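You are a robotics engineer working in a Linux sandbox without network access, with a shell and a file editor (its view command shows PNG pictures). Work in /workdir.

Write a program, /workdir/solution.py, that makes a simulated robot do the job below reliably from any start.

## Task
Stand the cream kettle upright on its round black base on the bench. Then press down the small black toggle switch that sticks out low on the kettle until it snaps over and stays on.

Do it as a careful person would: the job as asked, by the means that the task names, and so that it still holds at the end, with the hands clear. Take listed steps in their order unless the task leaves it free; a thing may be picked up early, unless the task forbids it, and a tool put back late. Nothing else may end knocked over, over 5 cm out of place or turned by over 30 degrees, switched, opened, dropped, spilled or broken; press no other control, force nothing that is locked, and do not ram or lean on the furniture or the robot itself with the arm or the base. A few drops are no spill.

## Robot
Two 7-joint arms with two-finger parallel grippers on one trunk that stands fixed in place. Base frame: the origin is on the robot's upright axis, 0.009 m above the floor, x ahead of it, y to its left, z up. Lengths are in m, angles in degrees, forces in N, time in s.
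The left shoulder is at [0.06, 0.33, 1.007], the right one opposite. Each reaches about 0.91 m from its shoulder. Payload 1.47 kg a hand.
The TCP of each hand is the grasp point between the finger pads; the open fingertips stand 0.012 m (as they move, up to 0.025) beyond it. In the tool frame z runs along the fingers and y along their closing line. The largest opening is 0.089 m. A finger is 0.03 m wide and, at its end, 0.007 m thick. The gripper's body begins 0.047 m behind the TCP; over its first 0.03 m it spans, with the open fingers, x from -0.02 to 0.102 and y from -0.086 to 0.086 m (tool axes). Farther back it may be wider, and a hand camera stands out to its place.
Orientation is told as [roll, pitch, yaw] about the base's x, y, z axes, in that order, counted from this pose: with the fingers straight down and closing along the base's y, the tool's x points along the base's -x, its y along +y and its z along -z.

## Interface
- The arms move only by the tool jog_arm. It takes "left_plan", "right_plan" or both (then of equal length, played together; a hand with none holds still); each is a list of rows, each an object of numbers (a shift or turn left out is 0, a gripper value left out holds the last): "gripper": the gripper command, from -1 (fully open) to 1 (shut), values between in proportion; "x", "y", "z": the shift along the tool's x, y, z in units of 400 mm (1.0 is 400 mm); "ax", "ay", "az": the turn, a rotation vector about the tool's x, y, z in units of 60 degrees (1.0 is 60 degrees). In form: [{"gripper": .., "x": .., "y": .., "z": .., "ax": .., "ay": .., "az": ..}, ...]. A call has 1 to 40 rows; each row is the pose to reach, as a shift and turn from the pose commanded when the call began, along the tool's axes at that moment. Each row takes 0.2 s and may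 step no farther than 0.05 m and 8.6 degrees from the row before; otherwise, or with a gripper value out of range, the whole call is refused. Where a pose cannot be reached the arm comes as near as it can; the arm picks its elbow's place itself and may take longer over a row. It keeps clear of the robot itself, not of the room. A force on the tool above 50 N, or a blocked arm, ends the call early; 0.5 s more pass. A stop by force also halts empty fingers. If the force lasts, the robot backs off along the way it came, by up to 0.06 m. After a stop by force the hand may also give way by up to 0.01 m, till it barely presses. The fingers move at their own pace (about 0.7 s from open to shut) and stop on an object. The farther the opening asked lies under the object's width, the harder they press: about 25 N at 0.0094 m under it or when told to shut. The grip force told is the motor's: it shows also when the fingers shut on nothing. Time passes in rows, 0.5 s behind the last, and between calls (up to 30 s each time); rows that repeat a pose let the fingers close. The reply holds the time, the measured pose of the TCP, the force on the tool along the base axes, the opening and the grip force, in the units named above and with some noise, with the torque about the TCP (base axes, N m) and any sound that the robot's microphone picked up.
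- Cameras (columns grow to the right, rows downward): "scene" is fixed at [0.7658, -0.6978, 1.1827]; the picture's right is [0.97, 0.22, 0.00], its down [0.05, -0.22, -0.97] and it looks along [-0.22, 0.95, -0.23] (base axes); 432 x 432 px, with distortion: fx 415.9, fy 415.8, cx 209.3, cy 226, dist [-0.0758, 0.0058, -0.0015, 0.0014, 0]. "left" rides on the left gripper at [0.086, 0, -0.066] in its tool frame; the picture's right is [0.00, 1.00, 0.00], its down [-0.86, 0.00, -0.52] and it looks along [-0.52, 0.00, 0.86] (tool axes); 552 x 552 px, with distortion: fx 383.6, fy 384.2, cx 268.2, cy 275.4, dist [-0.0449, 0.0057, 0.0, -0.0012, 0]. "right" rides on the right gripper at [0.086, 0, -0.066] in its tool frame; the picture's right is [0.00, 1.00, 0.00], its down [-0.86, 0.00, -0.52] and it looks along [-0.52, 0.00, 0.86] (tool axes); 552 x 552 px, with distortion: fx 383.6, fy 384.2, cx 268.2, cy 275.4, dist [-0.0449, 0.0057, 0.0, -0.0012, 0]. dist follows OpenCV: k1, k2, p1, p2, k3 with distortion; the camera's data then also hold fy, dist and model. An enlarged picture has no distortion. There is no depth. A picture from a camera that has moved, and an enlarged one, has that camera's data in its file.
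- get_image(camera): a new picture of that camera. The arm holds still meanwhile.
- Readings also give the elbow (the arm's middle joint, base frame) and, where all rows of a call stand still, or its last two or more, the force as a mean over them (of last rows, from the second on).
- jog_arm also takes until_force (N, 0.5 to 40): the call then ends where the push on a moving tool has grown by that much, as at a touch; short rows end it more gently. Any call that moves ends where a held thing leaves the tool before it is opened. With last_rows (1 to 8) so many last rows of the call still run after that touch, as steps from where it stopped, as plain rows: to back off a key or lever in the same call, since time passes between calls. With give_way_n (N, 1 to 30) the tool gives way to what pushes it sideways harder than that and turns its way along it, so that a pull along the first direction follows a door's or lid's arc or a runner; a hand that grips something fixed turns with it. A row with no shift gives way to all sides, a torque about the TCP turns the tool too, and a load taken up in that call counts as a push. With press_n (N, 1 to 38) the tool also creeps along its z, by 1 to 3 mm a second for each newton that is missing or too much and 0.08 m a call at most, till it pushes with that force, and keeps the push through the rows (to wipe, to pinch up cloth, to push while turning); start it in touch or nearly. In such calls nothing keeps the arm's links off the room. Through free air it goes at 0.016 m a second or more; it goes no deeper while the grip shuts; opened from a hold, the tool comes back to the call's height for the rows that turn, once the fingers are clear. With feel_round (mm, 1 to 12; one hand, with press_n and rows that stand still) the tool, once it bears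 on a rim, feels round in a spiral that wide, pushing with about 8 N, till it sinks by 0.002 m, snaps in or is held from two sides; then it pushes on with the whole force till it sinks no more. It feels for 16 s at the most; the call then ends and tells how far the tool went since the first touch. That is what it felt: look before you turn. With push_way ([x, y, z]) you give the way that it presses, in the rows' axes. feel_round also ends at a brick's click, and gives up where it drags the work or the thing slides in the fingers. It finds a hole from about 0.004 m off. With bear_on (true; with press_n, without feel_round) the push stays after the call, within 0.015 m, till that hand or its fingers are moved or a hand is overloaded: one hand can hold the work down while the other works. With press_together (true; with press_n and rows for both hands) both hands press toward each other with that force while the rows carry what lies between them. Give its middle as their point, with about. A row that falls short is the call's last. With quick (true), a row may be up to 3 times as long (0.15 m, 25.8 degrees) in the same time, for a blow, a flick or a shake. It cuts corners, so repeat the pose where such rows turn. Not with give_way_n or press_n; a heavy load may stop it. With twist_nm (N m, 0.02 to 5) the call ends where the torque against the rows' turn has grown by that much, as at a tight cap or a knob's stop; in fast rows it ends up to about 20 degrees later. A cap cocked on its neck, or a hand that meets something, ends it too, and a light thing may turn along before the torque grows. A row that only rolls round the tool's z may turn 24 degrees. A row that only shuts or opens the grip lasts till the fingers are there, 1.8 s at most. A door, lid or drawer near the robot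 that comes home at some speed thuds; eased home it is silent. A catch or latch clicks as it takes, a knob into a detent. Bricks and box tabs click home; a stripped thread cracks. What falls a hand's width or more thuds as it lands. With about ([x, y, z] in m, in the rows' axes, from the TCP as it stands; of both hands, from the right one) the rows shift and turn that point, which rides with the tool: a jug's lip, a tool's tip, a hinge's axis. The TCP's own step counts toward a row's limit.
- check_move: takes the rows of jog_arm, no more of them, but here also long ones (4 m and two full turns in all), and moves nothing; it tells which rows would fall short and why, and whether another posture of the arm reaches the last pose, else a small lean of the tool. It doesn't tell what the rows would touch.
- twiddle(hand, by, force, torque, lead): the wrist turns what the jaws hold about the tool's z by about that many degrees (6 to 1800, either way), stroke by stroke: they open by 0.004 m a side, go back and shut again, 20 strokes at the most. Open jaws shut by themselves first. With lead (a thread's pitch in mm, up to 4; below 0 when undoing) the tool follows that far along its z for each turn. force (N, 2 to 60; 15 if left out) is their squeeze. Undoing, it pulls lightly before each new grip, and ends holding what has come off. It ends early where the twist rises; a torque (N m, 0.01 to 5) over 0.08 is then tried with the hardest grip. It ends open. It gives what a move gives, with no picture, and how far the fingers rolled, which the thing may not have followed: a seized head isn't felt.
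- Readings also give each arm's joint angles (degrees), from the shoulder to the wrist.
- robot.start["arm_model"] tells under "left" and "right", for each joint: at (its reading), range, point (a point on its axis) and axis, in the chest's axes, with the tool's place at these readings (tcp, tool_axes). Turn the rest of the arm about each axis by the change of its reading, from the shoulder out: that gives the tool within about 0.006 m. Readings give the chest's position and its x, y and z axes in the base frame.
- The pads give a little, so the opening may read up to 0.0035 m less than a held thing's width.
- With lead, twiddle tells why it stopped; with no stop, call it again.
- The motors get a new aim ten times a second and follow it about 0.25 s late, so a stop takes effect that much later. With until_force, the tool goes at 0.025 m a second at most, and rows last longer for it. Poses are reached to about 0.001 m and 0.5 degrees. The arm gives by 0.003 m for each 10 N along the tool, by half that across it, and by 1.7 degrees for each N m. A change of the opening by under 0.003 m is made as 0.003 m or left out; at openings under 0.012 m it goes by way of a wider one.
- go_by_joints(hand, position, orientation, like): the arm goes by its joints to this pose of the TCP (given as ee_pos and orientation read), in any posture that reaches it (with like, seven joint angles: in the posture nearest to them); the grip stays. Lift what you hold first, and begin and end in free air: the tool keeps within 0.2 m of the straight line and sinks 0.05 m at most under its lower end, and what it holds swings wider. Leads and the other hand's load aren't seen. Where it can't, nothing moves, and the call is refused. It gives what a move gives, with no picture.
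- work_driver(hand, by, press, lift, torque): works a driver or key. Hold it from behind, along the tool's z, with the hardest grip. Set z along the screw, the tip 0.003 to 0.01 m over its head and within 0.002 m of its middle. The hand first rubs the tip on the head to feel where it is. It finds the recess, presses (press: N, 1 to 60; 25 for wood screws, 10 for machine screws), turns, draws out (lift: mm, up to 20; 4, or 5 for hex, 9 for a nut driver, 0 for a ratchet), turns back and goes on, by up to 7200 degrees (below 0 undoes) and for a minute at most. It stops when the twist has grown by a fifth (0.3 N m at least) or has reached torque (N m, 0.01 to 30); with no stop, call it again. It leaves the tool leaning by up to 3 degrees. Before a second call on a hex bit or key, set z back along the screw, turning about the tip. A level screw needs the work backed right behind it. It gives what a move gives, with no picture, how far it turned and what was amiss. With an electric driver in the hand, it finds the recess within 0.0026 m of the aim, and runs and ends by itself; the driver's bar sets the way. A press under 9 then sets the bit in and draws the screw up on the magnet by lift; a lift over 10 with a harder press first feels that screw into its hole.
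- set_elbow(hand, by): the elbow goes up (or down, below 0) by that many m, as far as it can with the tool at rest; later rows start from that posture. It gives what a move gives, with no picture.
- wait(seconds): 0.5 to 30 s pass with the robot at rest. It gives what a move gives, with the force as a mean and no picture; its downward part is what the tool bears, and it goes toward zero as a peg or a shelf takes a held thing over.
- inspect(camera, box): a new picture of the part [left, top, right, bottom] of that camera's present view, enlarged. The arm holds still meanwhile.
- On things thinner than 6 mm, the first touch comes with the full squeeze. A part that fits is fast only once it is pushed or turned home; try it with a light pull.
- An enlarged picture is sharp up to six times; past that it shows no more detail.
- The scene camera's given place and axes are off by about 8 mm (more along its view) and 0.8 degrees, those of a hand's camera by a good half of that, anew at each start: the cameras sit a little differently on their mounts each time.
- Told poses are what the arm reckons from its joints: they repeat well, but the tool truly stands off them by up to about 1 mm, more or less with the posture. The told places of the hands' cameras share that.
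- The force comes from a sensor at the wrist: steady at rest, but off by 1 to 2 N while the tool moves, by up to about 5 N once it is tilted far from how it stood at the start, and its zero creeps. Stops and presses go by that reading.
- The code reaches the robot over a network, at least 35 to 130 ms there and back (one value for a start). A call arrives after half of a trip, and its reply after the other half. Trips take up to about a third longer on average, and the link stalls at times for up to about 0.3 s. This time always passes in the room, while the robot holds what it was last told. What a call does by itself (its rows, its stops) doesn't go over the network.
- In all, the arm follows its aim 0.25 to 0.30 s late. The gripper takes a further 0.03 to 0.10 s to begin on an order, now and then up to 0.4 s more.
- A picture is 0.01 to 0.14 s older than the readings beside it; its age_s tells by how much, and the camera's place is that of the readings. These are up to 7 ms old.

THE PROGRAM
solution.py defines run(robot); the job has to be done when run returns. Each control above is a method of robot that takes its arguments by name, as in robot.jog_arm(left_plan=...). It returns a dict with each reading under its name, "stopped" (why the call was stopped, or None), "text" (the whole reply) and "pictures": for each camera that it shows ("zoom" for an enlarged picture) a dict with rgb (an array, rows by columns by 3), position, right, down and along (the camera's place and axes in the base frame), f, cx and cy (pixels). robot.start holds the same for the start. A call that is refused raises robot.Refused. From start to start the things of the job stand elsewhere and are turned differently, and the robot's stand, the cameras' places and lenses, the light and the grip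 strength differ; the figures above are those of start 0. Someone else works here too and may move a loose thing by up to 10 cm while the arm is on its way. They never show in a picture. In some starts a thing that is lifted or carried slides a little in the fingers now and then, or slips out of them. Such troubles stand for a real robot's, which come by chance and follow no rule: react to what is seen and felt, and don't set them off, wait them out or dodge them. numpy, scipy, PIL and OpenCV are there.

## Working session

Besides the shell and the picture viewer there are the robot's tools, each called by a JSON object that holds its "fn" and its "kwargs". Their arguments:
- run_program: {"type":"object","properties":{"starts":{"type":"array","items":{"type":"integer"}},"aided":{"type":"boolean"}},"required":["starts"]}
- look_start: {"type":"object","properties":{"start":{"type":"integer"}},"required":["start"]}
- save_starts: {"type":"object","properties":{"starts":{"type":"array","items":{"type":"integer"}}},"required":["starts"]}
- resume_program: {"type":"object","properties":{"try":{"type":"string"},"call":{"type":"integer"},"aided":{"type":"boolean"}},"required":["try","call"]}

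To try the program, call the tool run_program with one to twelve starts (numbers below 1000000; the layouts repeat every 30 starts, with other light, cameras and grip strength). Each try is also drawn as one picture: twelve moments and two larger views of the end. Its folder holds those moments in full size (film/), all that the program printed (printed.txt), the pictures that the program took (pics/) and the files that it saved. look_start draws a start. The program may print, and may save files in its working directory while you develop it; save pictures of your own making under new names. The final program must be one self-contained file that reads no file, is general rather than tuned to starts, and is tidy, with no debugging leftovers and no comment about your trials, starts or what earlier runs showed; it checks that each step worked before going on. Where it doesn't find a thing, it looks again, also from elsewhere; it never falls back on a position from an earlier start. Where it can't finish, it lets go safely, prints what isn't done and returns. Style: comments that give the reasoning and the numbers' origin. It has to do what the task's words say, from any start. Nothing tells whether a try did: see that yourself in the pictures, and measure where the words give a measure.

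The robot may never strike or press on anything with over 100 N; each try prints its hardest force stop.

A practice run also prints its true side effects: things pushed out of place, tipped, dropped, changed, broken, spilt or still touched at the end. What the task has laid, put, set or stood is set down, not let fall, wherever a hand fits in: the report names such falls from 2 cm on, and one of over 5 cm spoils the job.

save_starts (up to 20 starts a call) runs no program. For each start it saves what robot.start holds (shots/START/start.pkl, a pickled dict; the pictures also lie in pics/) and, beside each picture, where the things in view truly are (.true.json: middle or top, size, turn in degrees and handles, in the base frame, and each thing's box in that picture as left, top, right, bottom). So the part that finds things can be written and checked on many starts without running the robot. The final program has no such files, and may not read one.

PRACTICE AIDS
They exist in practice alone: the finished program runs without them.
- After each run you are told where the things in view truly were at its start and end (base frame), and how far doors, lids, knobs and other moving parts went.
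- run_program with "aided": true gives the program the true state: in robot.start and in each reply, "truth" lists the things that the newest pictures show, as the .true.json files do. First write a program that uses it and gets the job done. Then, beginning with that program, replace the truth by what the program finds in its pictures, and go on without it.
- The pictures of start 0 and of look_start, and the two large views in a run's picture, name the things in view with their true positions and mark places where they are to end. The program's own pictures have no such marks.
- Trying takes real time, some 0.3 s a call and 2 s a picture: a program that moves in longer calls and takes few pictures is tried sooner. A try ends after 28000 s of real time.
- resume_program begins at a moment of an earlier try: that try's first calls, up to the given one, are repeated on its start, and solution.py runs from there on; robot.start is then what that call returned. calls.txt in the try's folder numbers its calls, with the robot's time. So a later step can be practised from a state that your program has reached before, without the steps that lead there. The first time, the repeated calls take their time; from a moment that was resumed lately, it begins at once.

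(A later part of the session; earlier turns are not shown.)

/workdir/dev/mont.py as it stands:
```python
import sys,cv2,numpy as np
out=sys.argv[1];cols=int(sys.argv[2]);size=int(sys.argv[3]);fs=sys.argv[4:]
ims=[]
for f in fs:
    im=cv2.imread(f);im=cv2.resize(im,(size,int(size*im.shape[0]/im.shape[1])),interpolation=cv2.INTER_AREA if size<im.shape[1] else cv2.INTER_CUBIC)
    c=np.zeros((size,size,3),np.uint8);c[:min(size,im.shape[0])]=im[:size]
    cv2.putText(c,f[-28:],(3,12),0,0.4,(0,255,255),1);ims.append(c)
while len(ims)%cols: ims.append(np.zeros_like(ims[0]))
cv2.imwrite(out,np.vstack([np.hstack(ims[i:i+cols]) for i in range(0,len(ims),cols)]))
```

```bash
cd /workdir; python3 dev/mont.py dev/m1.png 5 380 $(for i in $(seq 12 29); do echo shots/$i/pics/000_scene.png; done)
python3 dev/mont.py dev/m2.png 3 552 shots/27/pics/000_{scene,right,left}.png shots/25/pics/000_{scene,right,left}.png
python3 - <<'E'
import pickle,numpy as np
for s in range(30):
    d=pickle.load(open(f'shots/{s}/start.pkl','rb'))
    P=d['pictures'] if 'pictures' in d else d
    print(s,'L',d['left_ee_pos'],d['left_orientation'],'R',d['right_ee_pos'],d['right_orientation'],'cam',P['scene']['position'],P['scene']['f'],P['left']['f'],P['right']['f'],P['left']['rgb'].shape,P['scene']['rgb'].shape, d['chest position'])
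print(d.keys())
E
```

```text
0 L [0.3569, 0.1614, 1.1617] [0.0, 0.0, 0.0] R [0.3741, -0.1159, 1.2218] [0.0, 0.0, 0.0] cam [ 0.7658 -0.6978  1.1827] 415.9 383.6 383.6 (552, 552, 3) (432, 432, 3) [0.0, -0.0001, 1.0068]
1 L [0.3611, 0.1524, 1.136] [0.0, 0.0, 0.1] R [0.3718, -0.1221, 1.209] [-0.2, 0.0, 0.0] cam [1.1502 0.4606 1.2874] 490.4 383.6 383.6 (552, 552, 3) (432, 432, 3) [-0.0, -0.0, 1.0069]
2 L [0.317, 0.2298, 1.1774] [-0.1, -0.1, -0.1] R [0.3737, -0.1166, 1.1369] [-0.1, 0.0, 0.1] cam [ 0.9052 -0.5959  1.1955] 485.4 383.6 383.6 (552, 552, 3) (432, 432, 3) [0.0001, 0.0, 1.007]
3 L [0.3028, 0.249, 1.2165] [0.0, 0.0, 0.1] R [0.3202, 0.0009, 1.1839] [0.0, -0.1, 0.0] cam [ 0.7496 -0.5696  1.3482] 388.7 383.6 383.6 (552, 552, 3) (432, 432, 3) [0.0001, -0.0001, 1.0071]
4 L [0.3974, 0.2367, 1.2103] [0.0, 0.0, -0.1] R [0.3684, -0.1332, 1.2074] [0.0, 0.1, -0.1] cam [0.5357 0.8272 1.3141] 549.3 383.6 383.6 (552, 552, 3) (432, 432, 3) [-0.0, -0.0001, 1.0071]
5 L [0.3319, 0.2082, 1.1615] [0.0, 0.0, 0.1] R [0.3853, -0.0696, 1.1374] [0.0, 0.0, 0.1] cam [0.0635 0.6007 1.1715] 549.3 383.6 383.6 (552, 552, 3) (432, 432, 3) [0.0002, -0.0002, 1.0071]
6 L [0.3576, 0.1598, 1.1932] [0.0, 0.0, 0.1] R [0.3571, -0.1601, 1.1519] [0.0, 0.0, 0.1] cam [0.2258 0.6347 1.2443] 549.3 383.6 383.6 (552, 552, 3) (432, 432, 3) [-0.0001, -0.0001, 1.0069]
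7 L [0.3726, 0.1197, 1.2041] [0.0, 0.0, 0.0] R [0.3598, -0.1541, 1.1643] [0.0, 0.0, 0.1] cam [0.9817 0.919  1.3179] 549.3 383.6 383.6 (552, 552, 3) (432, 432, 3) [0.0001, -0.0, 1.0072]
8 L [0.3851, 0.0682, 1.2163] [0.0, 0.0, -0.1] R [0.3536, -0.1682, 1.1692] [-0.1, 0.0, 0.0] cam [1.0228 0.5305 1.2447] 449.5 383.6 383.6 (552, 552, 3) (432, 432, 3) [0.0, 0.0001, 1.007]
9 L [0.3486, 0.1789, 1.2186] [0.0, 0.0, 0.0] R [0.3579, -0.1587, 1.214] [-0.1, 0.0, 0.0] cam [ 0.8659 -1.0909  1.4858] 549.3 383.6 383.6 (552, 552, 3) (432, 432, 3) [0.0002, 0.0, 1.0069]
10 L [0.3869, 0.0596, 1.1983] [0.0, 0.0, 0.0] R [0.3282, -0.2145, 1.1429] [0.0, -0.1, 0.0] cam [ 0.9565 -0.7891  1.186 ] 479.1 383.6 383.6 (552, 552, 3) (432, 432, 3) [0.0001, -0.0001, 1.0071]
11 L [0.3509, 0.1738, 1.1728] [0.0, 0.0, -0.1] R [0.3727, -0.1196, 1.2283] [0.0, -0.1, -0.1] cam [ 0.8393 -0.8094  1.2704] 398.8 383.6 383.6 (552, 552, 3) (432, 432, 3) [-0.0, -0.0002, 1.0069]
12 L [0.3199, 0.2263, 1.1556] [0.0, 0.0, 0.1] R [0.32, -0.0082, 1.2262] [0.0, 0.0, 0.0] cam [ 0.9466 -0.4992  1.2402] 435.8 383.6 383.6 (552, 552, 3) (432, 432, 3) [0.0001, 0.0, 1.0071]
13 L [0.3566, 0.1622, 1.2065] [0.0, -0.1, -0.2] R [0.3553, -0.164, 1.1567] [0.0, 0.0, 0.0] cam [ 0.8688 -0.7542  1.3457] 445.5 383.6 383.6 (552, 552, 3) (432, 432, 3) [-0.0001, 0.0001, 1.007]
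14 L [0.3416, 0.1915, 1.1811] [0.0, 0.0, 0.0] R [0.3654, -0.1415, 1.1332] [0.0, 0.0, -0.1] cam [ 1.1246 -0.5464  1.3728] 426.6 383.6 383.6 (552, 552, 3) (432, 432, 3) [-0.0003, -0.0002, 1.0072]
15 L [0.3806, 0.0924, 1.2068] [-0.1, -0.1, 0.1] R [0.3986, -0.285, 1.1351] [0.0, 0.0, 0.1] cam [ 0.6017 -0.8433  1.2852] 418.5 383.6 383.6 (552, 552, 3) (432, 432, 3) [-0.0001, -0.0001, 1.007]
16 L [0.3468, 0.1819, 1.1581] [-0.1, -0.1, 0.0] R [0.3568, -0.1612, 1.1743] [0.0, 0.2, -0.1] cam [ 0.619  -0.7186  1.3547] 380.6 383.6 383.6 (552, 552, 3) (432, 432, 3) [0.0001, 0.0, 1.0068]
17 L [0.3541, 0.1682, 1.1311] [0.0, -0.1, 0.2] R [0.3728, -0.1197, 1.1398] [0.0, 0.0, 0.0] cam [ 0.2153 -0.5702  1.257 ] 548.1 383.6 383.6 (552, 552, 3) (432, 432, 3) [-0.0, -0.0, 1.0072]
18 L [0.2852, 0.6611, 1.1735] [0.0, 0.0, 0.0] R [0.3795, -0.0971, 1.1949] [-0.1, -0.1, -0.1] cam [ 1.13   -0.4222  1.3792] 419.0 383.6 383.6 (552, 552, 3) (432, 432, 3) [-0.0001, 0.0, 1.0069]
19 L [0.3184, 0.2278, 1.1593] [0.2, -0.1, -0.6] R [0.3802, -0.0933, 1.2214] [0.0, 0.0, -0.1] cam [ 0.841  -0.6367  1.2517] 441.4 383.6 383.6 (552, 552, 3) (432, 432, 3) [-0.0, 0.0001, 1.0071]
20 L [0.3347, 0.2038, 1.1896] [0.1, 0.0, 0.1] R [0.3594, -0.1552, 1.1828] [0.0, 0.0, 0.1] cam [0.3134 0.7469 1.2487] 549.3 383.6 383.6 (552, 552, 3) (432, 432, 3) [-0.0, 0.0001, 1.007]
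21 L [0.3627, 0.1463, 1.1677] [-0.1, 0.0, -0.1] R [0.3654, -0.142, 1.1889] [-0.2, -0.3, -0.1] cam [ 0.7716 -0.6766  1.3346] 452.0 383.6 383.6 (552, 552, 3) (432, 432, 3) [-0.0, 0.0, 1.0071]
22 L [0.3384, 0.1965, 1.1253] [0.2, -0.3, -0.3] R [0.3626, -0.1481, 1.155] [-0.1, 0.0, 0.1] cam [ 0.6877 -1.007   1.2256] 549.3 383.6 383.6 (552, 552, 3) (432, 432, 3) [-0.0, -0.0, 1.0069]
23 L [0.3645, 0.143, 1.223] [0.0, 0.0, -0.1] R [0.35, -0.1761, 1.1767] [0.0, 0.0, 0.0] cam [0.3715 0.6751 1.251 ] 549.3 383.6 383.6 (552, 552, 3) (432, 432, 3) [-0.0001, -0.0, 1.007]
24 L [0.3768, 0.2686, 1.1339] [0.0, 0.0, 0.0] R [0.3834, -0.0782, 1.1446] [-0.1, 0.0, -0.1] cam [ 0.8944 -0.6049  1.3061] 407.7 383.6 383.6 (552, 552, 3) (432, 432, 3) [-0.0001, 0.0, 1.007]
25 L [0.4006, 0.3174, 1.1572] [0.0, 0.0, 0.1] R [0.3905, -0.026, 1.1823] [0.0, 0.0, 0.1] cam [0.6463 0.8777 1.3248] 443.0 383.6 383.6 (552, 552, 3) (432, 432, 3) [0.0, 0.0001, 1.007]
26 L [0.3658, 0.1386, 1.1809] [0.1, 0.1, 0.1] R [0.3616, -0.1518, 1.1993] [0.0, 0.0, 0.0] cam [0.7964 0.7278 1.238 ] 416.9 383.6 383.6 (552, 552, 3) (432, 432, 3) [0.0001, 0.0, 1.007]
27 L [0.3186, -0.032, 1.1471] [0.0, 0.0, 0.0] R [0.4218, -0.4611, 1.2011] [0.0, 0.0, 0.0] cam [ 1.2597 -0.2289  1.3534] 423.4 383.6 383.6 (552, 552, 3) (432, 432, 3) [-0.0, 0.0002, 1.0072]
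28 L [0.4002, 0.2327, 1.1762] [0.0, 0.0, 0.0] R [0.375, -0.1124, 1.1513] [0.0, 0.0, 0.0] cam [0.5812 1.1045 1.3474] 549.3 383.6 383.6 (552, 552, 3) (432, 432, 3) [-0.0001, -0.0, 1.007]
29 L [0.3399, 0.193, 1.2329] [0.0, 0.1, -0.2] R [0.3842, -0.0761, 1.149] [-0.1, 0.1, 0.1] cam [0.1434 0.6363 1.3448] 496.4 383.6 383.6 (552, 552, 3) (432, 432, 3) [0.0002, 0.0, 1.0071]
dict_keys(['stopped', 'text', 'clock', 'left_ee_pos', 'left_orientation', 'left_contact_force', 'left_torque', 'left_width', 'left_gripper_force', 'left_joint angles', 'left_elbow', 'right_ee_pos', 'right_orientation', 'right_contact_force', 'right_torque', 'right_width', 'right_gripper_force', 'right_joint angles', 'right_elbow', 'chest position', 'chest axes', 'pictures', 'arm_model'])
```

View /workdir/dev/m1.png

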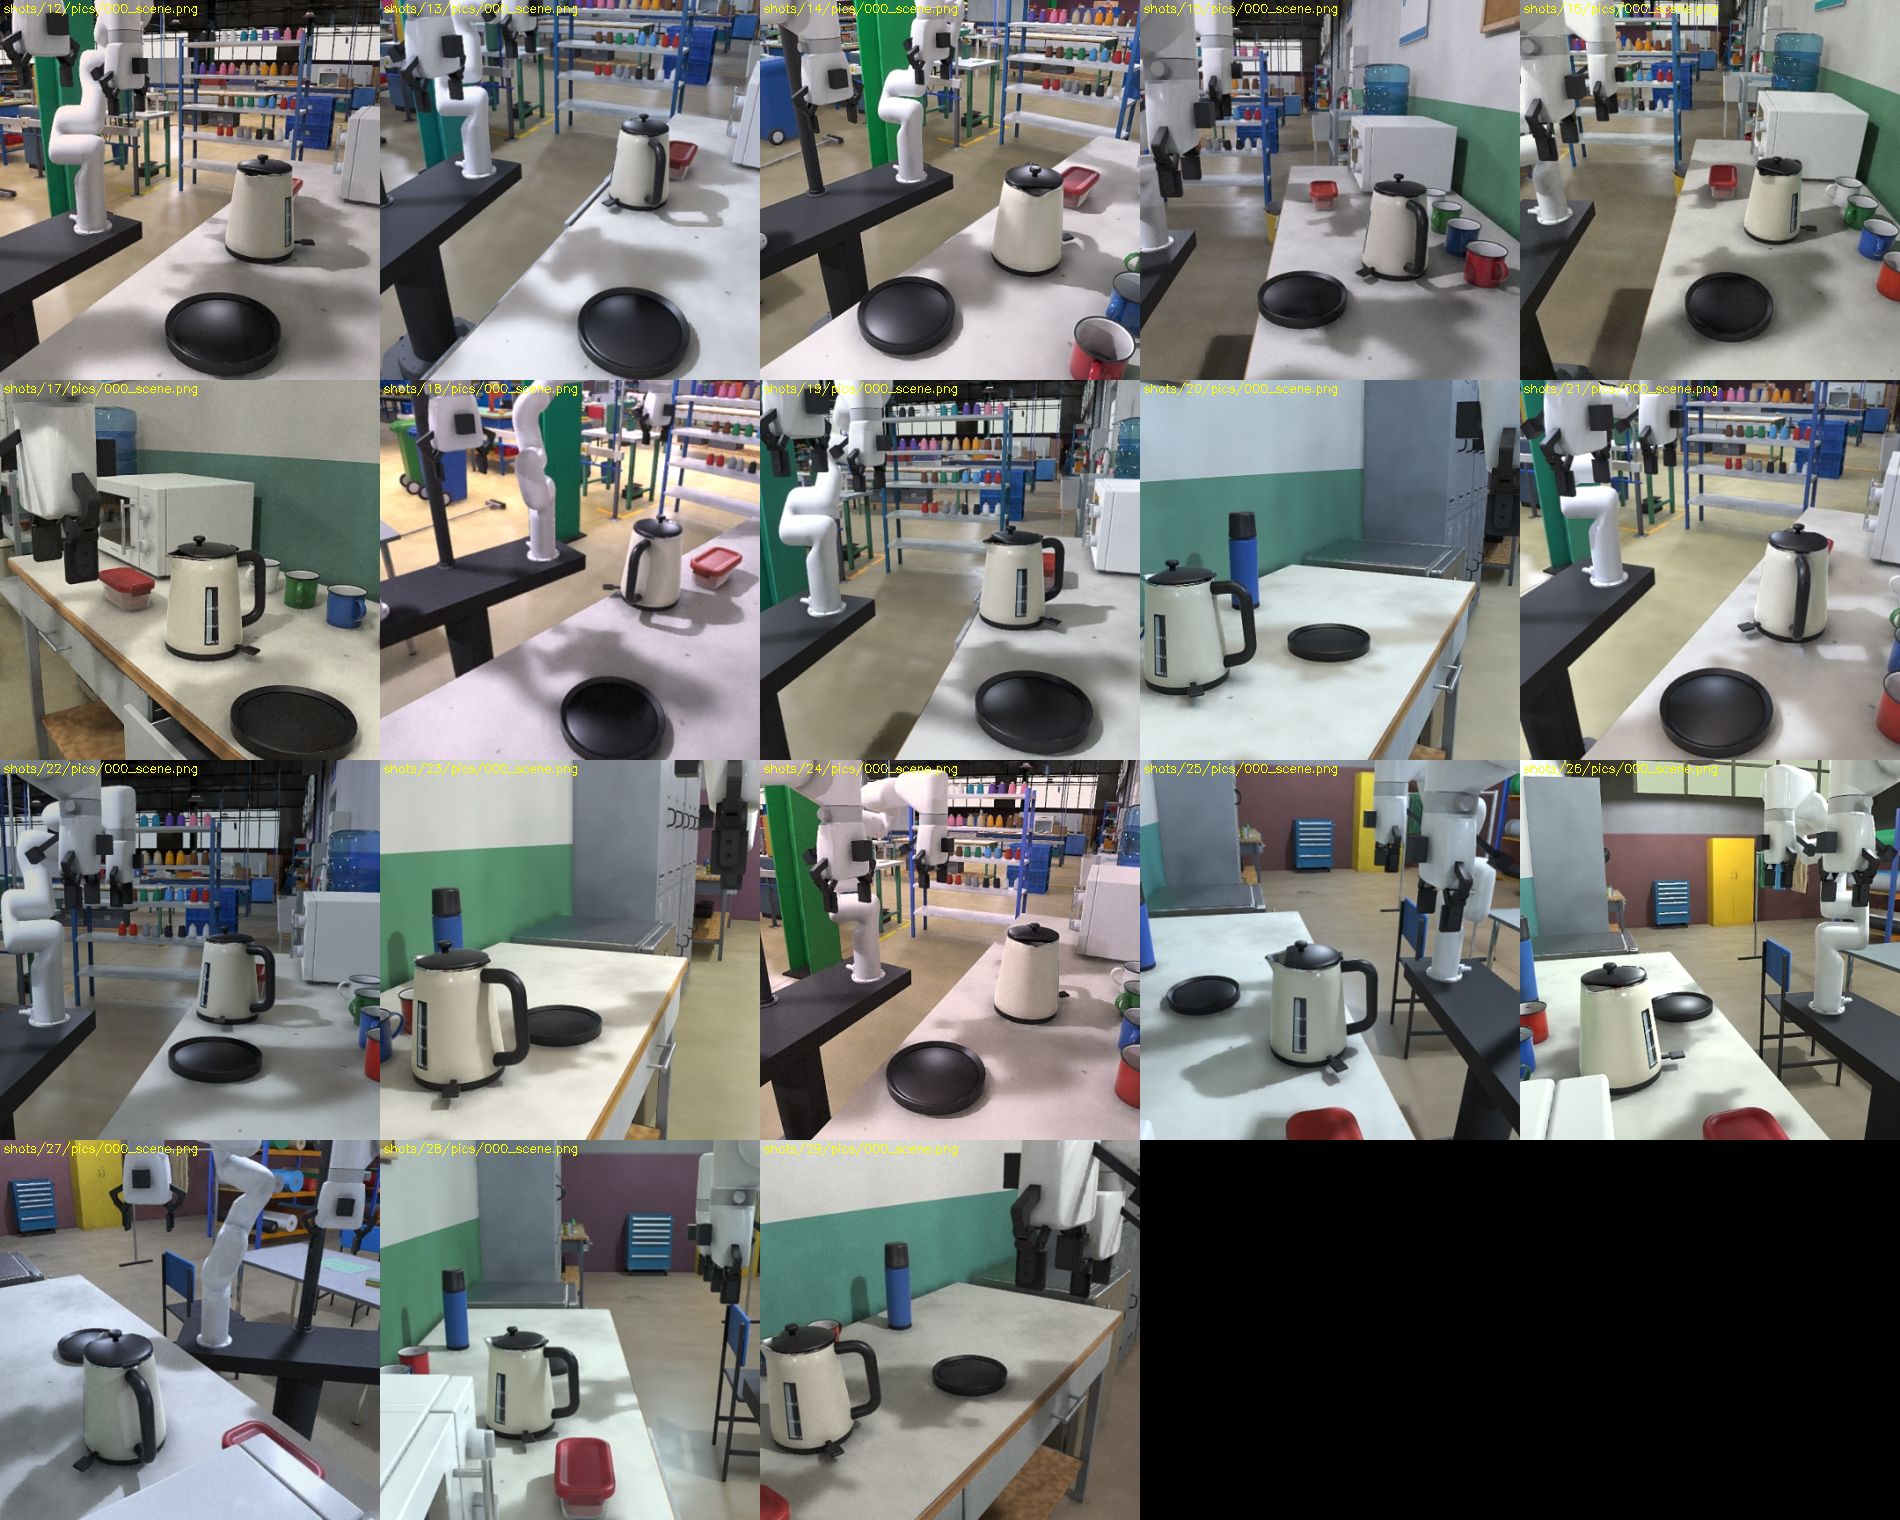

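View /workdir/dev/m2.png

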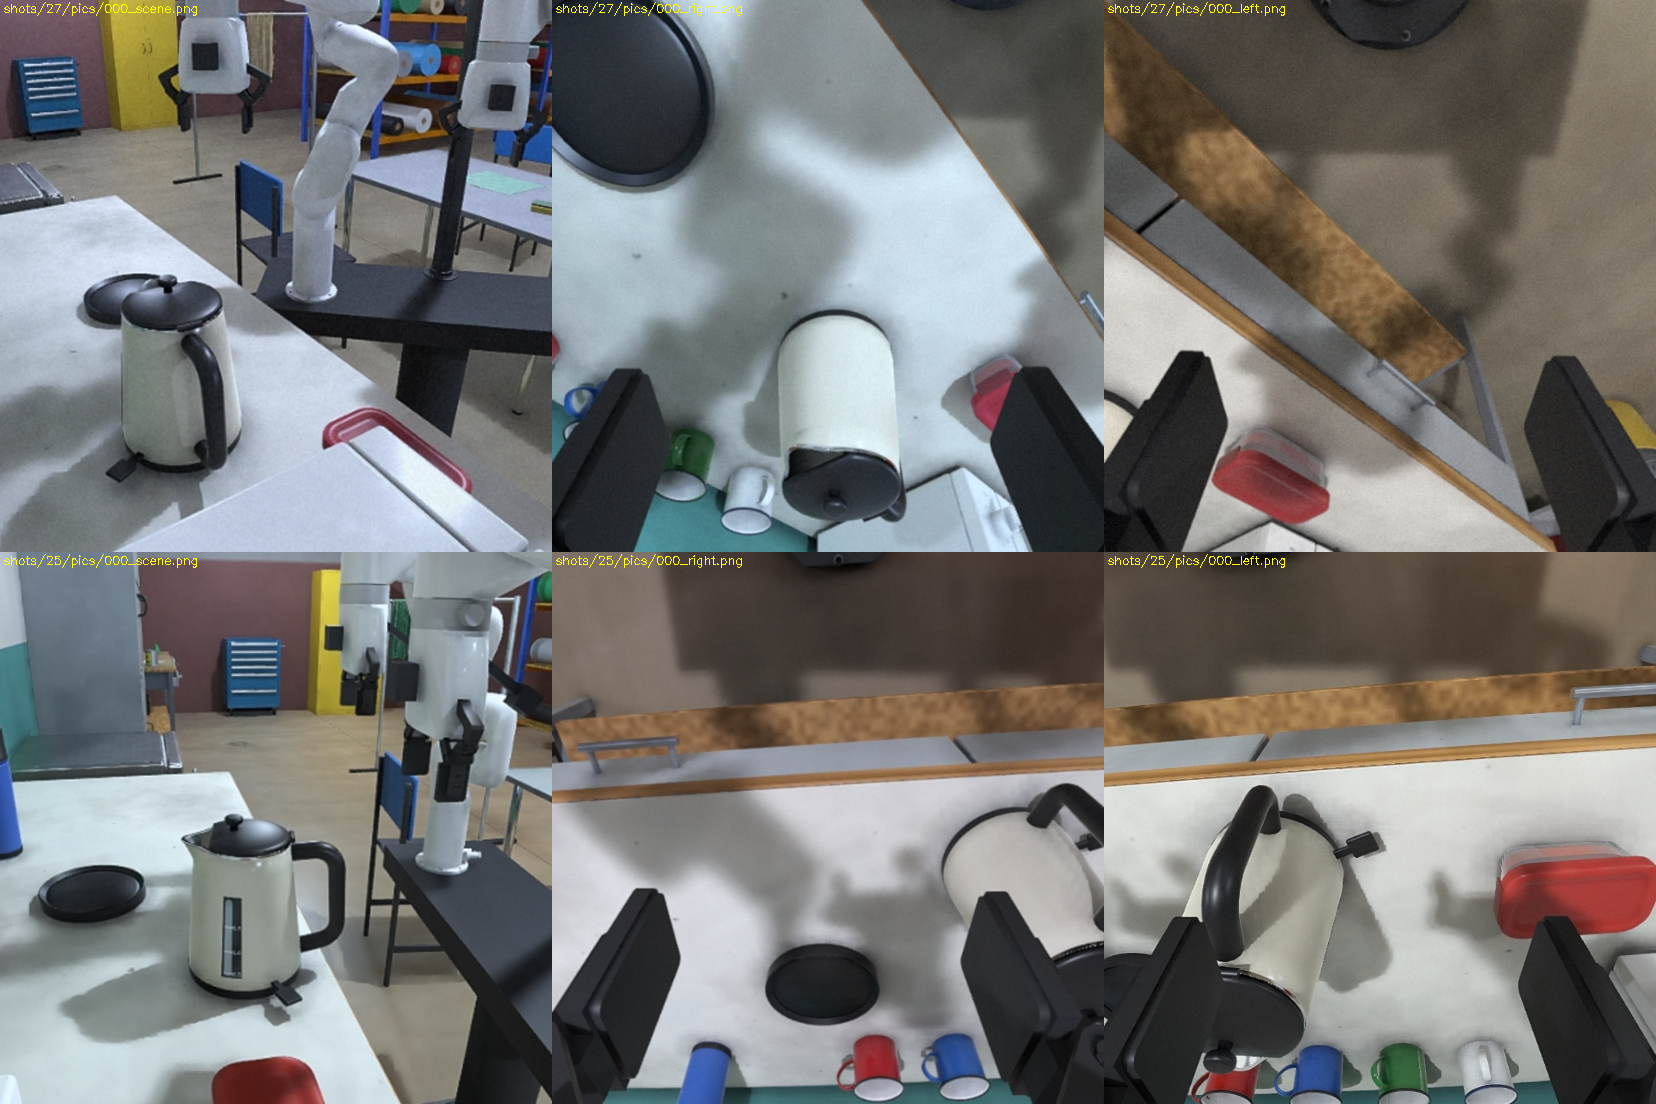

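```bash
cd /workdir; cat > dev/lib.py <<'E'
import numpy as np, cv2, pickle
from scipy.spatial.transform import Rotation as Rot
DOWN=np.diag([-1.,1.,-1.])
def rot_of(rpy): return Rot.from_euler('xyz',rpy,degrees=True).as_matrix()@DOWN
def rpy_of(R): return Rot.from_matrix(R@DOWN).as_euler('xyz',degrees=True)
def unit(v): v=np.asarray(v,float); return v/np.linalg.norm(v)
def rz(d): return Rot.from_euler('z',d,degrees=True).as_matrix()
def hdir(d): return np.array([np.cos(np.radians(d)),np.sin(np.radians(d)),0.])
UP=np.array([0,0,1.])
def tool(az,dip,roll=0):
    "z heads along azimuth az, dips by dip; roll 0: camera on top"
    z=hdir(az)*np.cos(np.radians(dip))-UP*np.sin(np.radians(dip))
    x=hdir(az)*np.sin(np.radians(dip))+UP*np.cos(np.radians(dip))
    return np.column_stack([x,np.cross(z,x),z])@rz(roll)
def rod(a,t):
    K=np.array([[0,-a[2],a[1]],[a[2],0,-a[0]],[-a[1],a[0],0]])
    return np.eye(3)+np.sin(t)*K+(1-np.cos(t))*K@K
class Kin:
    def __init__(s,start,hand):
        m=start['arm_model'][hand]; c=np.array(start['chest position']);A=np.array(start['chest axes']).T
        s.q0=np.radians(m['at']);s.lim=np.radians(m['range']);s.P=np.array(m['point'])@A.T+c
        s.A=np.array([unit(A@a) for a in m['axis']]);s.t=A@m['tcp']+c;s.R=Rot.from_matrix(A@np.array(m['tool_axes']).T).as_matrix()
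    def fk(s,q):
        R=np.eye(3);t=np.zeros(3);P=[];A=[]
        for i in range(7):
            P.append(R@s.P[i]+t);A.append(R@s.A[i])
            r=rod(s.A[i],q[i]-s.q0[i]);t=t+R@(s.P[i]-r@s.P[i]);R=R@r
        return R@s.t+t,R@s.R,np.array(P),np.array(A)
    def ik(s,p,R,q,it=60,margin=np.radians(3)):
        q=np.array(q,float)
        for k in range(it):
            t,Rc,P,A=s.fk(q)
            e=np.r_[p-t,0.3*Rot.from_matrix(R@Rc.T).as_rotvec()]
            if np.linalg.norm(e)<3e-4: return q,True
            J=np.vstack([np.cross(A,t-P).T,0.3*A.T])
            dq=J.T@np.linalg.solve(J@J.T+1e-4*np.eye(6),e)
            dq*=min(1,0.4/np.abs(dq).max())
            q=np.clip(q+dq,s.lim[:,0]+margin,s.lim[:,1]-margin)
        return q,False
class Arm:
    def __init__(s,robot,hand):
        s.robot=robot;s.hand=hand;s.last=robot.start;s.p,s.R=s.pose();s.kin=Kin(robot.start,hand)
    def pose(s): return np.array(s.last[s.hand+'_ee_pos']),rot_of(s.last[s.hand+'_orientation'])
    def get(s,k): return np.array(s.last[s.hand+'_'+k])
    def show(s,tag=''):
        print(tag,'t',s.last.get('clock'),*[f"{k}={s.get(k).tolist()}" for k in('ee_pos','orientation','contact_force','torque','width','gripper_force','joint angles')],'stop',s.last.get('stopped'))
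    def go(s,p=None,R=None,grip=None,step=0.04,turn=7,hold=0,**kw):
        p=s.p if p is None else np.array(p,float);R=s.R if R is None else R
        d=s.R.T@(p-s.p);w=Rot.from_matrix(s.R.T@R).as_rotvec(degrees=True)
        n=int(max(1,np.ceil(np.linalg.norm(d)/step),np.ceil(np.linalg.norm(w)/turn)))
        n=min(n,40-hold)
        rows=[]
        for i in list(range(1,n+1))+[n]*hold:
            r=dict(zip(['x','y','z','ax','ay','az'],map(float,np.r_[d*i/n/0.4,w*i/n/60])))
            if grip is not None: r['gripper']=grip
            rows.append(r)
        s.last=s.robot.jog_arm(**{s.hand+'_plan':rows},**kw)
        if s.last['stopped']: s.p,s.R=s.pose()
        else: s.p,s.R=p,R
        return s.last
    def joints(s,p,R,like=None):
        kw={} if like is None else {'like':[float(x) for x in like]}
        s.last=s.robot.go_by_joints(hand=s.hand,position=[float(x) for x in p],orientation=[float(x) for x in rpy_of(R)],**kw)
        s.p,s.R=np.array(p),R
        return s.last
    def wait(s,t=0.5): s.last=s.robot.wait(seconds=t)
def truth(r):
    T={}
    for t in r['truth']:
        T[t['name']+('_goal' if 'top' in t else '')]=t
    return T
E
cat > dev/e1.py <<'E'
def run(robot):
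    T=truth(robot.start);k=T['kettle'];yaw=k['yaw'];c=np.array(k['centre'])-0.0283*hdir(yaw);c[2]=k['foot_top_z'][0]
    b=np.array(T['kettle base_goal']['top'])
    print(c,yaw,b)
    L=Arm(robot,'left')
    L.joints(c+0.26*hdir(yaw)+0.25*UP,tool(yaw+180,30));print(L.last['text']);print(L.last.keys())
    r=robot.get_image(camera='left');print(r['text'],r.keys())
    L.go(c+0.2*hdir(yaw)+0.113*UP,tool(yaw+180,0));print(L.last['text']);print(L.last.keys(),L.last['pictures'].keys())
    robot.get_image(camera='left')
    L.go(c+0.122*hdir(yaw)+0.125*UP);L.show('at')
    L.go(grip=1,hold=3);L.show('grip');print(L.last['text'])
    robot.get_image(camera='left')
    for i in range(5):
        L.go(L.p+0.01*UP,step=0.005);L.wait();L.show('lift')
        r=robot.get_image(camera='scene');print(truth(r).get('kettle'))
    robot.get_image(camera='left')
    L.wait(5);L.show('lift')
    r=robot.get_image(camera='scene');print(truth(r).get('kettle'))
    L.go(L.p-0.05*UP,step=0.005);L.show('down')
    L.go(grip=-1,hold=3)
    L.go(c+0.2*hdir(yaw)+0.125*UP)
E
cat dev/lib.py dev/e1.py > solution.py
```

```text
(no output)
```

{"fn": "run_program", "kwargs": {"starts": [1], "aided": true}}

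```text
start 1: the program ran to its end; ended at 36 s after 28 calls; force stops 0; side effects: none; picture: runs/003_start1/film.png
truly, at the start (base frame, m): kettle middle [0.742, 0.073, 0.948], turned -171.0 degrees; kettle base top [0.753, -0.17, 0.867], turned -103.0 degrees; kettle switch middle [0.703, 0.164, 0.872], turned to -0.0 degrees (shut 0.0, open 14.0); kettle lid middle [0.77, 0.077, 1.049], turned to -0.0 degrees (shut 0.0, open 82.0)
truly, at the end (base frame, m): kettle middle [0.741, 0.072, 0.948], turned -171.0 degrees; kettle base top [0.753, -0.17, 0.867], turned -103.0 degrees; kettle switch middle [0.702, 0.164, 0.872], turned to 0.0 degrees (shut 0.0, open 14.0); kettle lid middle [0.769, 0.076, 1.049], turned to -0.0 degrees (shut 0.0, open 82.0); kettle base middle [0.753, -0.17, 0.862], turned 77.0 degrees
truly, parts that move: kettle switch turns from 0 (shut) to 14 (open) degrees: -0 at the start, -0 to -0 on the way, 0 at the end; kettle lid turns from 0 (shut) to 82 (open) degrees: -0 at the start, -0 to -0 on the way, -0 at the end
 None
{'name': 'kettle', 'centre': [0.741, 0.073, 0.952], 'size': [0.219, 0.156, 0.196], 'yaw': -171.0, 'tilt': 2, 'foot_top_z': [0.85, 1.054], 'handles': [[0.649, 0.058, 0.971]]}
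lift t 15.1 ee_pos=[0.6501, 0.0584, 0.9934] orientation=[10.0, 89.7, -161.2] contact_force=[-1.9, -1.6, -7.2] torque=[-0.12, 0.58, 0.13] width=0.0224 gripper_force=28.0 joint angles=[-78.2, -94.0, 84.4, 123.6, -28.7, -14.6, 119.7] stop None
{'name': 'kettle', 'centre': [0.739, 0.072, 0.958], 'size': [0.219, 0.156, 0.196], 'yaw': -171.0, 'tilt': 5, 'foot_top_z': [0.85, 1.066], 'handles': [[0.649, 0.058, 0.982]]}
lift t 18.0 ee_pos=[0.6493, 0.058, 1.0053] orientation=[-11.0, 89.7, 177.9] contact_force=[-1.1, -0.8, -7.8] torque=[-0.06, 0.62, 0.16] width=0.0228 gripper_force=27.9 joint angles=[-78.1, -92.1, 83.6, 123.6, -29.5, -14.4, 118.4] stop None
{'name': 'kettle', 'centre': [0.736, 0.072, 0.964], 'size': [0.219, 0.156, 0.196], 'yaw': -171.0, 'tilt': 9, 'foot_top_z': [0.849, 1.078], 'handles': [[0.647, 0.057, 0.993]]}
lift t 20.4 ee_pos=[0.6494, 0.0583, 1.0148] orientation=[-24.2, 90.0, 164.6] contact_force=[-0.9, -1.4, -8.2] torque=[-0.13, 0.56, 0.1] width=0.0228 gripper_force=27.8 joint angles=[-78.2, -91.3, 82.9, 123.6, -29.8, -14.7, 117.6] stop None
{'name': 'kettle', 'centre': [0.733, 0.071, 0.968], 'size': [0.219, 0.156, 0.196], 'yaw': -171.0, 'tilt': 12, 'foot_top_z': [0.849, 1.088], 'handles': [[0.646, 0.058, 1.003]]}
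lift t 22.8 ee_pos=[0.6493, 0.0578, 1.0251] orientation=[-58.4, 89.8, 130.6] contact_force=[-0.9, -1.0, -8.5] torque=[-0.05, 0.57, 0.19] width=0.0228 gripper_force=27.8 joint angles=[-78.1, -89.6, 82.3, 123.4, -30.5, -14.3, 116.3] stop None
{'name': 'kettle', 'centre': [0.729, 0.071, 0.973], 'size': [0.219, 0.156, 0.196], 'yaw': -171.0, 'tilt': 16, 'foot_top_z': [0.849, 1.098], 'handles': [[0.645, 0.057, 1.014]]}
lift t 28.6 ee_pos=[0.6494, 0.0578, 1.0252] orientation=[-72.3, 89.9, 116.7] contact_force=[-0.7, -1.0, -8.5] torque=[-0.05, 0.55, 0.19] width=0.0228 gripper_force=27.9 joint angles=[-78.1, -89.7, 82.2, 123.4, -30.5, -14.3, 116.4] stop None
{'name': 'kettle', 'centre': [0.729, 0.071, 0.973], 'size': [0.219, 0.156, 0.196], 'yaw': -171.0, 'tilt': 16, 'foot_top_z': [0.849, 1.098], 'handles': [[0.645, 0.057, 1.014]]}
down t 31.5 ee_pos=[0.6487, 0.0582, 0.9782] orientation=[179.7, 88.5, 8.7] contact_force=[-2.5, -1.5, -1.6] torque=[-0.04, -0.32, 0.19] width=0.0224 gripper_force=28.4 joint angles=[-77.6, -98.7, 85.7, 123.9, -24.5, -13.7, 120.4] stop None
```

```bash
cd /workdir; ls runs/003_start1 runs/003_start1/*/; cat runs/003_start1/printed.txt | cut -c1-400 | head -120; cat runs/003_start1/calls.txt | cut -c1-200
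```

```text
runs/003_start1:
calls.txt
film
film.png
pics
printed.txt
solution.py

runs/003_start1/film/:
00_0s.png
01_7s.png
02_13s.png
03_13s.png
04_15s.png
05_18s.png
06_21s.png
07_23s.png
08_29s.png
09_29s.png
10_35s.png
11_36s.png

runs/003_start1/pics/:
000_left.json
000_left.png
000_right.json
000_right.png
000_scene.json
000_scene.png
002_left.json
002_left.png
005_left.json
005_left.png
008_left.json
008_left.png
012_scene.json
012_scene.png
015_scene.json
015_scene.png
018_scene.json
018_scene.png
021_scene.json
021_scene.png
024_scene.json
024_scene.png
025_left.json
025_left.png
028_scene.json
028_scene.png
[0.76995158 0.0774271  0.85      ] -171.0 [ 0.753 -0.17   0.867]
clock: 4.4
left_ee_pos: [0.5131, 0.0363, 1.1]
left_orientation: [0.1, 60.0, -170.7]
left_contact_force: [-0.7, -0.4, 0.4]
left_torque: [0.04, -0.01, 0.05]
left_width: 0.0888
left_gripper_force: 0.0
left_joint angles: [-41.4, -50.5, 72.0, 130.3, 10.1, 22.3, 44.9]
left_elbow: [-0.0689, 0.1499, 1.2062]
right_ee_pos: [0.3717, -0.1221, 1.209]
right_orientation: [-0.2, 0.0, 0.0]
right_contact_force: [0.0, 0.3, -0.1]
right_torque: [-0.04, 0.0, 0.0]
right_width: 0.0888
right_gripper_force: 0.0
right_joint angles: [59.6, -14.7, -20.1, 90.7, -5.3, 103.2, -141.1]
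right_elbow: [0.0618, -0.3619, 1.3031]
chest position: [-0.0, -0.0, 1.0069]
chest axes: [[1.0, 0.0, 0.0], [0.0, 1.0, 0.0], [0.0, 0.0, 1.0]]
dict_keys(['stopped', 'text', 'clock', 'left_ee_pos', 'left_orientation', 'left_contact_force', 'left_torque', 'left_width', 'left_gripper_force', 'left_joint angles', 'left_elbow', 'right_ee_pos', 'right_orientation', 'right_contact_force', 'right_torque', 'right_width', 'right_gripper_force', 'right_joint angles', 'right_elbow', 'chest position', 'chest axes', 'truth', 'pictures'])
taken dict_keys(['stopped', 'text', 'taken', 'truth', 'pictures'])
clock: 7.0
left_ee_pos: [0.5727, 0.0465, 0.9632]
left_orientation: [-21.2, 89.8, 167.7]
left_contact_force: [-1.8, -1.1, 0.8]
left_torque: [0.0, 0.13, 0.11]
left_width: 0.0888
left_gripper_force: 0.0
left_joint angles: [-62.1, -95.5, 88.4, 134.7, -31.0, -9.3, 124.0]
left_elbow: [-0.03, 0.048, 0.9811]
right_ee_pos: [0.3717, -0.1221, 1.209]
right_orientation: [-0.2, 0.0, 0.0]
right_contact_force: [0.1, 0.1, 0.0]
right_torque: [-0.01, 0.01, 0.0]
right_width: 0.0888
right_gripper_force: 0.1
right_joint angles: [59.6, -14.7, -20.1, 90.7, -5.3, 103.2, -141.1]
right_elbow: [0.0618, -0.3619, 1.3031]
left joints allow a turn about the tool's z of: [340.0, -150.0]
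chest position: [-0.0, -0.0, 1.0069]
chest axes: [[1.0, 0.0, 0.0], [0.0, 1.0, 0.0001], [0.0, -0.0001, 1.0]]
dict_keys(['stopped', 'text', 'clock', 'left_ee_pos', 'left_orientation', 'left_contact_force', 'left_torque', 'left_width', 'left_gripper_force', 'left_joint angles', 'left_elbow', 'right_ee_pos', 'right_orientation', 'right_contact_force', 'right_torque', 'right_width', 'right_gripper_force', 'right_joint angles', 'right_elbow', "left joints allow a turn about the tool's z of", 'chest position',
at t 8.2 ee_pos=[0.65, 0.0585, 0.9749] orientation=[11.3, 90.0, -159.8] contact_force=[-1.5, -1.0, 1.2] torque=[-0.01, 0.17, 0.13] width=0.0888 gripper_force=0.1 joint angles=[-78.0, -96.8, 85.7, 123.5, -27.7, -14.2, 121.8] stop None
grip t 10.2 ee_pos=[0.6499, 0.0584, 0.9749] orientation=[41.1, 90.0, -130.0] contact_force=[-1.0, -1.8, 1.0] torque=[-0.27, -0.36, 0.2] width=0.0224 gripper_force=28.0 joint angles=[-78.0, -96.8, 85.7, 123.5, -27.6, -14.3, 121.8] stop None
clock: 10.2
left_ee_pos: [0.6499, 0.0584, 0.9749]
left_orientation: [41.1, 90.0, -130.0]
left_contact_force: [-1.0, -1.8, 1.0]
left_mean force: [-1.57, -1.32, 1.23]
left_torque: [-0.27, -0.36, 0.2]
left_width: 0.0224
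left_gripper_force: 28.0
left_joint angles: [-78.0, -96.8, 85.7, 123.5, -27.6, -14.3, 121.8]
left_elbow: [0.051, 0.0339, 0.9758]
right_ee_pos: [0.3718, -0.1221, 1.2089]
right_orientation: [-0.2, 0.0, 0.0]
right_contact_force: [-0.2, 0.0, 0.1]
right_mean force: [-0.06, 0.09, 0.05]
right_torque: [0.0, -0.03, 0.0]
right_width: 0.0888
right_gripper_force: 0.1
right_joint angles: [59.6, -14.7, -20.1, 90.7, -5.3, 103.2, -141.1]
right_elbow: [0.0618, -0.3619, 1.3031]
left joints allow a turn about the tool's z of: [360.0, -190.0]
chest position: [-0.0, -0.0, 1.0069]
chest axes: [[1.0, 0.0, 0.0], [0.0, 1.0, 0.0], [0.0, 0.0, 1.0]]
lift t 12.7 ee_pos=[0.6498, 0.0582, 0.9824] orientation=[-1.6, 88.9, -172.7] contact_force=[-1.0, -1.0, -7.9] torque=[-0.07, 0.61, 0.14] width=0.0224 gripper_force=27.8 joint angles=[-78.1, -94.3, 85.3, 123.5, -28.8, -14.5, 120.3] stop None
{'name': 'kettle', 'centre': [0.741, 0.073, 0.952], 'size': [0.219, 0.156, 0.196], 'yaw': -171.0, 'tilt': 2, 'foot_top_z': [0.85, 1.054], 'handles': [[0.649, 0.058, 0.971]]}
lift t 15.1 ee_pos=[0.6501, 0.0584, 0.9934] orientation=[10.0, 89.7, -161.2] contact_force=[-1.9, -1.6, -7.2] torque=[-0.12, 0.58, 0.13] width=0.0224 gripper_force=28.0 joint angles=[-78.2, -94.0, 84.4, 123.6, -28.7, -14.6, 119.7] stop None
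{'name': 'kettle', 'centre': [0.739, 0.072, 0.958], 'size': [0.219, 0.156, 0.196], 'yaw': -171.0, 'tilt': 5, 'foot_top_z': [0.85, 1.066], 'handles': [[0.649, 0.058, 0.982]]}
lift t 18.0 ee_pos=[0.6493, 0.058, 1.0053] orientation=[-11.0, 89.7, 177.9] contact_force=[-1.1, -0.8, -7.8] torque=[-0.06, 0.62, 0.16] width=0.0228 gripper_force=27.9 joint angles=[-78.1, -92.1, 83.6, 123.6, -29.5, -14.4, 118.4] stop None
{'name': 'kettle', 'centre': [0.736, 0.072, 0.964], 'size': [0.219, 0.156, 0.196], 'yaw': -171.0, 'tilt': 9, 'foot_top_z': [0.849, 1.078], 'handles': [[0.647, 0.057, 0.993]]}
lift t 20.4 ee_pos=[0.6494, 0.0583, 1.0148] orientation=[-24.2, 90.0, 164.6] contact_force=[-0.9, -1.4, -8.2] torque=[-0.13, 0.56, 0.1] width=0.0228 gripper_force=27.8 joint angles=[-78.2, -91.3, 82.9, 123.6, -29.8, -14.7, 117.6] stop None
{'name': 'kettle', 'centre': [0.733, 0.071, 0.968], 'size': [0.219, 0.156, 0.196], 'yaw': -171.0, 'tilt': 12, 'foot_top_z': [0.849, 1.088], 'handles': [[0.646, 0.058, 1.003]]}
lift t 22.8 ee_pos=[0.6493, 0.0578, 1.0251] orientation=[-58.4, 89.8, 130.6] contact_force=[-0.9, -1.0, -8.5] torque=[-0.05, 0.57, 0.19] width=0.0228 gripper_force=27.8 joint angles=[-78.1, -89.6, 82.3, 123.4, -30.5, -14.3, 116.3] stop None
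{'name': 'kettle', 'centre': [0.729, 0.071, 0.973], 'size': [0.219, 0.156, 0.196], 'yaw': -171.0, 'tilt': 16, 'foot_top_z': [0.849, 1.098], 'handles': [[0.645, 0.057, 1.014]]}
lift t 28.6 ee_pos=[0.6494, 0.0578, 1.0252] orientation=[-72.3, 89.9, 116.7] contact_force=[-0.7, -1.0, -8.5] torque=[-0.05, 0.55, 0.19] width=0.0228 gripper_force=27.9 joint angles=[-78.1, -89.7, 82.2, 123.4, -30.5, -14.3, 116.4] stop None
{'name': 'kettle', 'centre': [0.729, 0.071, 0.973], 'size': [0.219, 0.156, 0.196], 'yaw': -171.0, 'tilt': 16, 'foot_top_z': [0.849, 1.098], 'handles': [[0.645, 0.057, 1.014]]}
down t 31.5 ee_pos=[0.6487, 0.0582, 0.9782] orientation=[179.7, 88.5, 8.7] contact_force=[-2.5, -1.5, -1.6] torque=[-0.04, -0.32, 0.19] width=0.0224 gripper_force=28.4 joint angles=[-77.6, -98.7, 85.7, 123.9, -24.5, -13.7, 120.4] stop None
1 4.4 s go_by_joints
2 4.5 s get_image
3 7.0 s jog_arm
4 7.0 s get_image
5 8.2 s jog_arm
6 10.2 s jog_arm
7 10.3 s get_image
8 11.6 s jog_arm
9 12.7 s wait
10 12.8 s get_image
11 14.0 s jog_arm
12 15.1 s wait
13 15.2 s get_image
14 16.9 s jog_arm
15 18.0 s wait
16 18.1 s get_image
17 19.4 s jog_arm
18 20.4 s wait
19 20.5 s get_image
20 21.7 s jog_arm
21 22.8 s wait
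22 22.9 s get_image
23 23.0 s get_image
24 28.6 s wait
25 28.7 s get_image
26 31.5 s jog_arm
27 34.7 s jog_arm
28 35.9 s jog_arm
```

View /workdir/runs/003_start1/film.png

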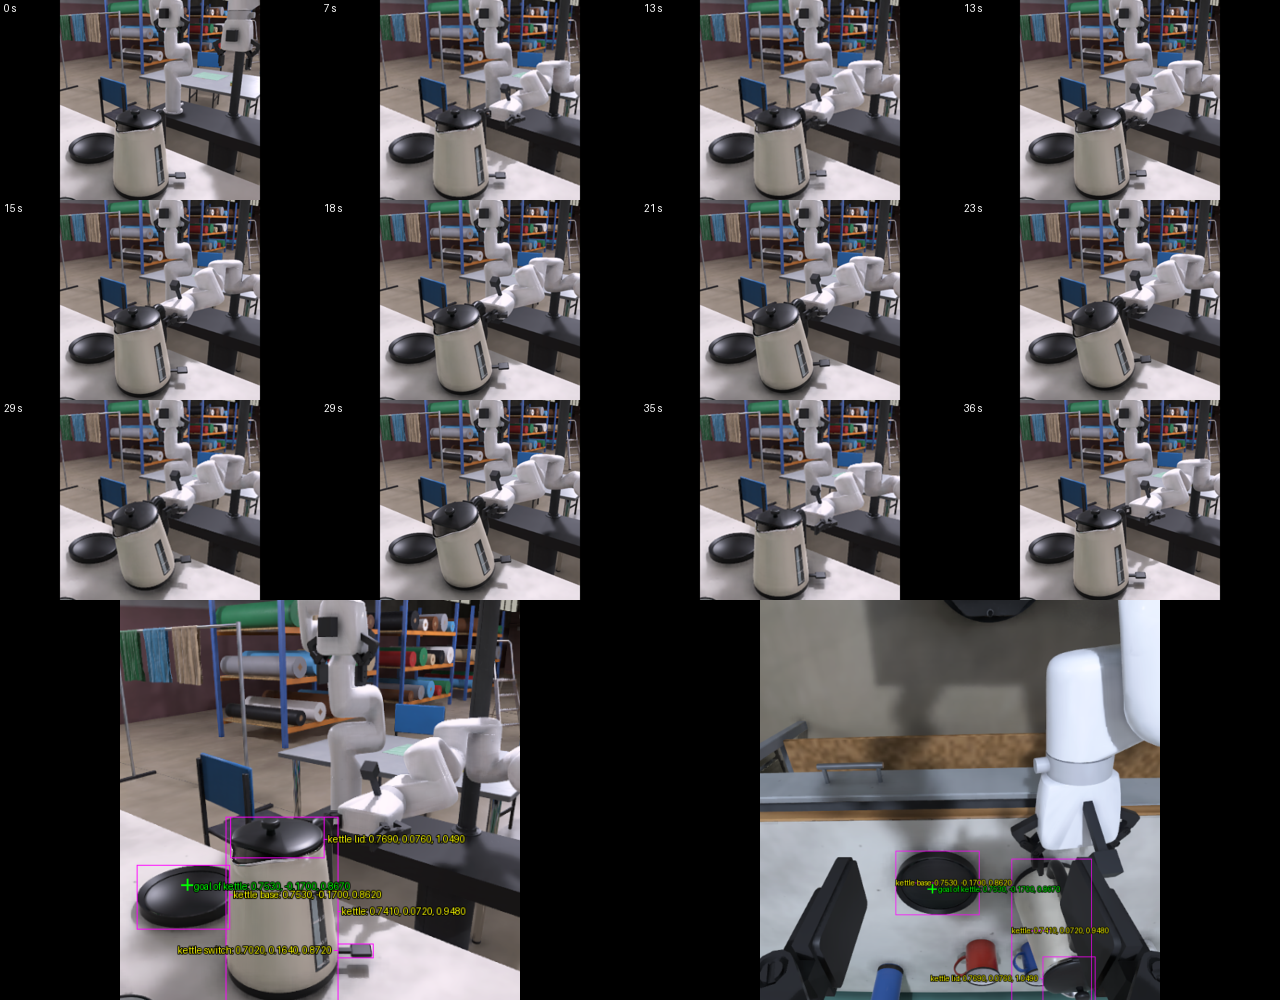

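```bash
cd /workdir; python3 dev/mont.py dev/m1.png 3 552 runs/003_start1/pics/{002,005,008,025}_left.png runs/003_start1/pics/024_scene.png shots/25/pics/000_scene.png
```

```text
(no output)
```

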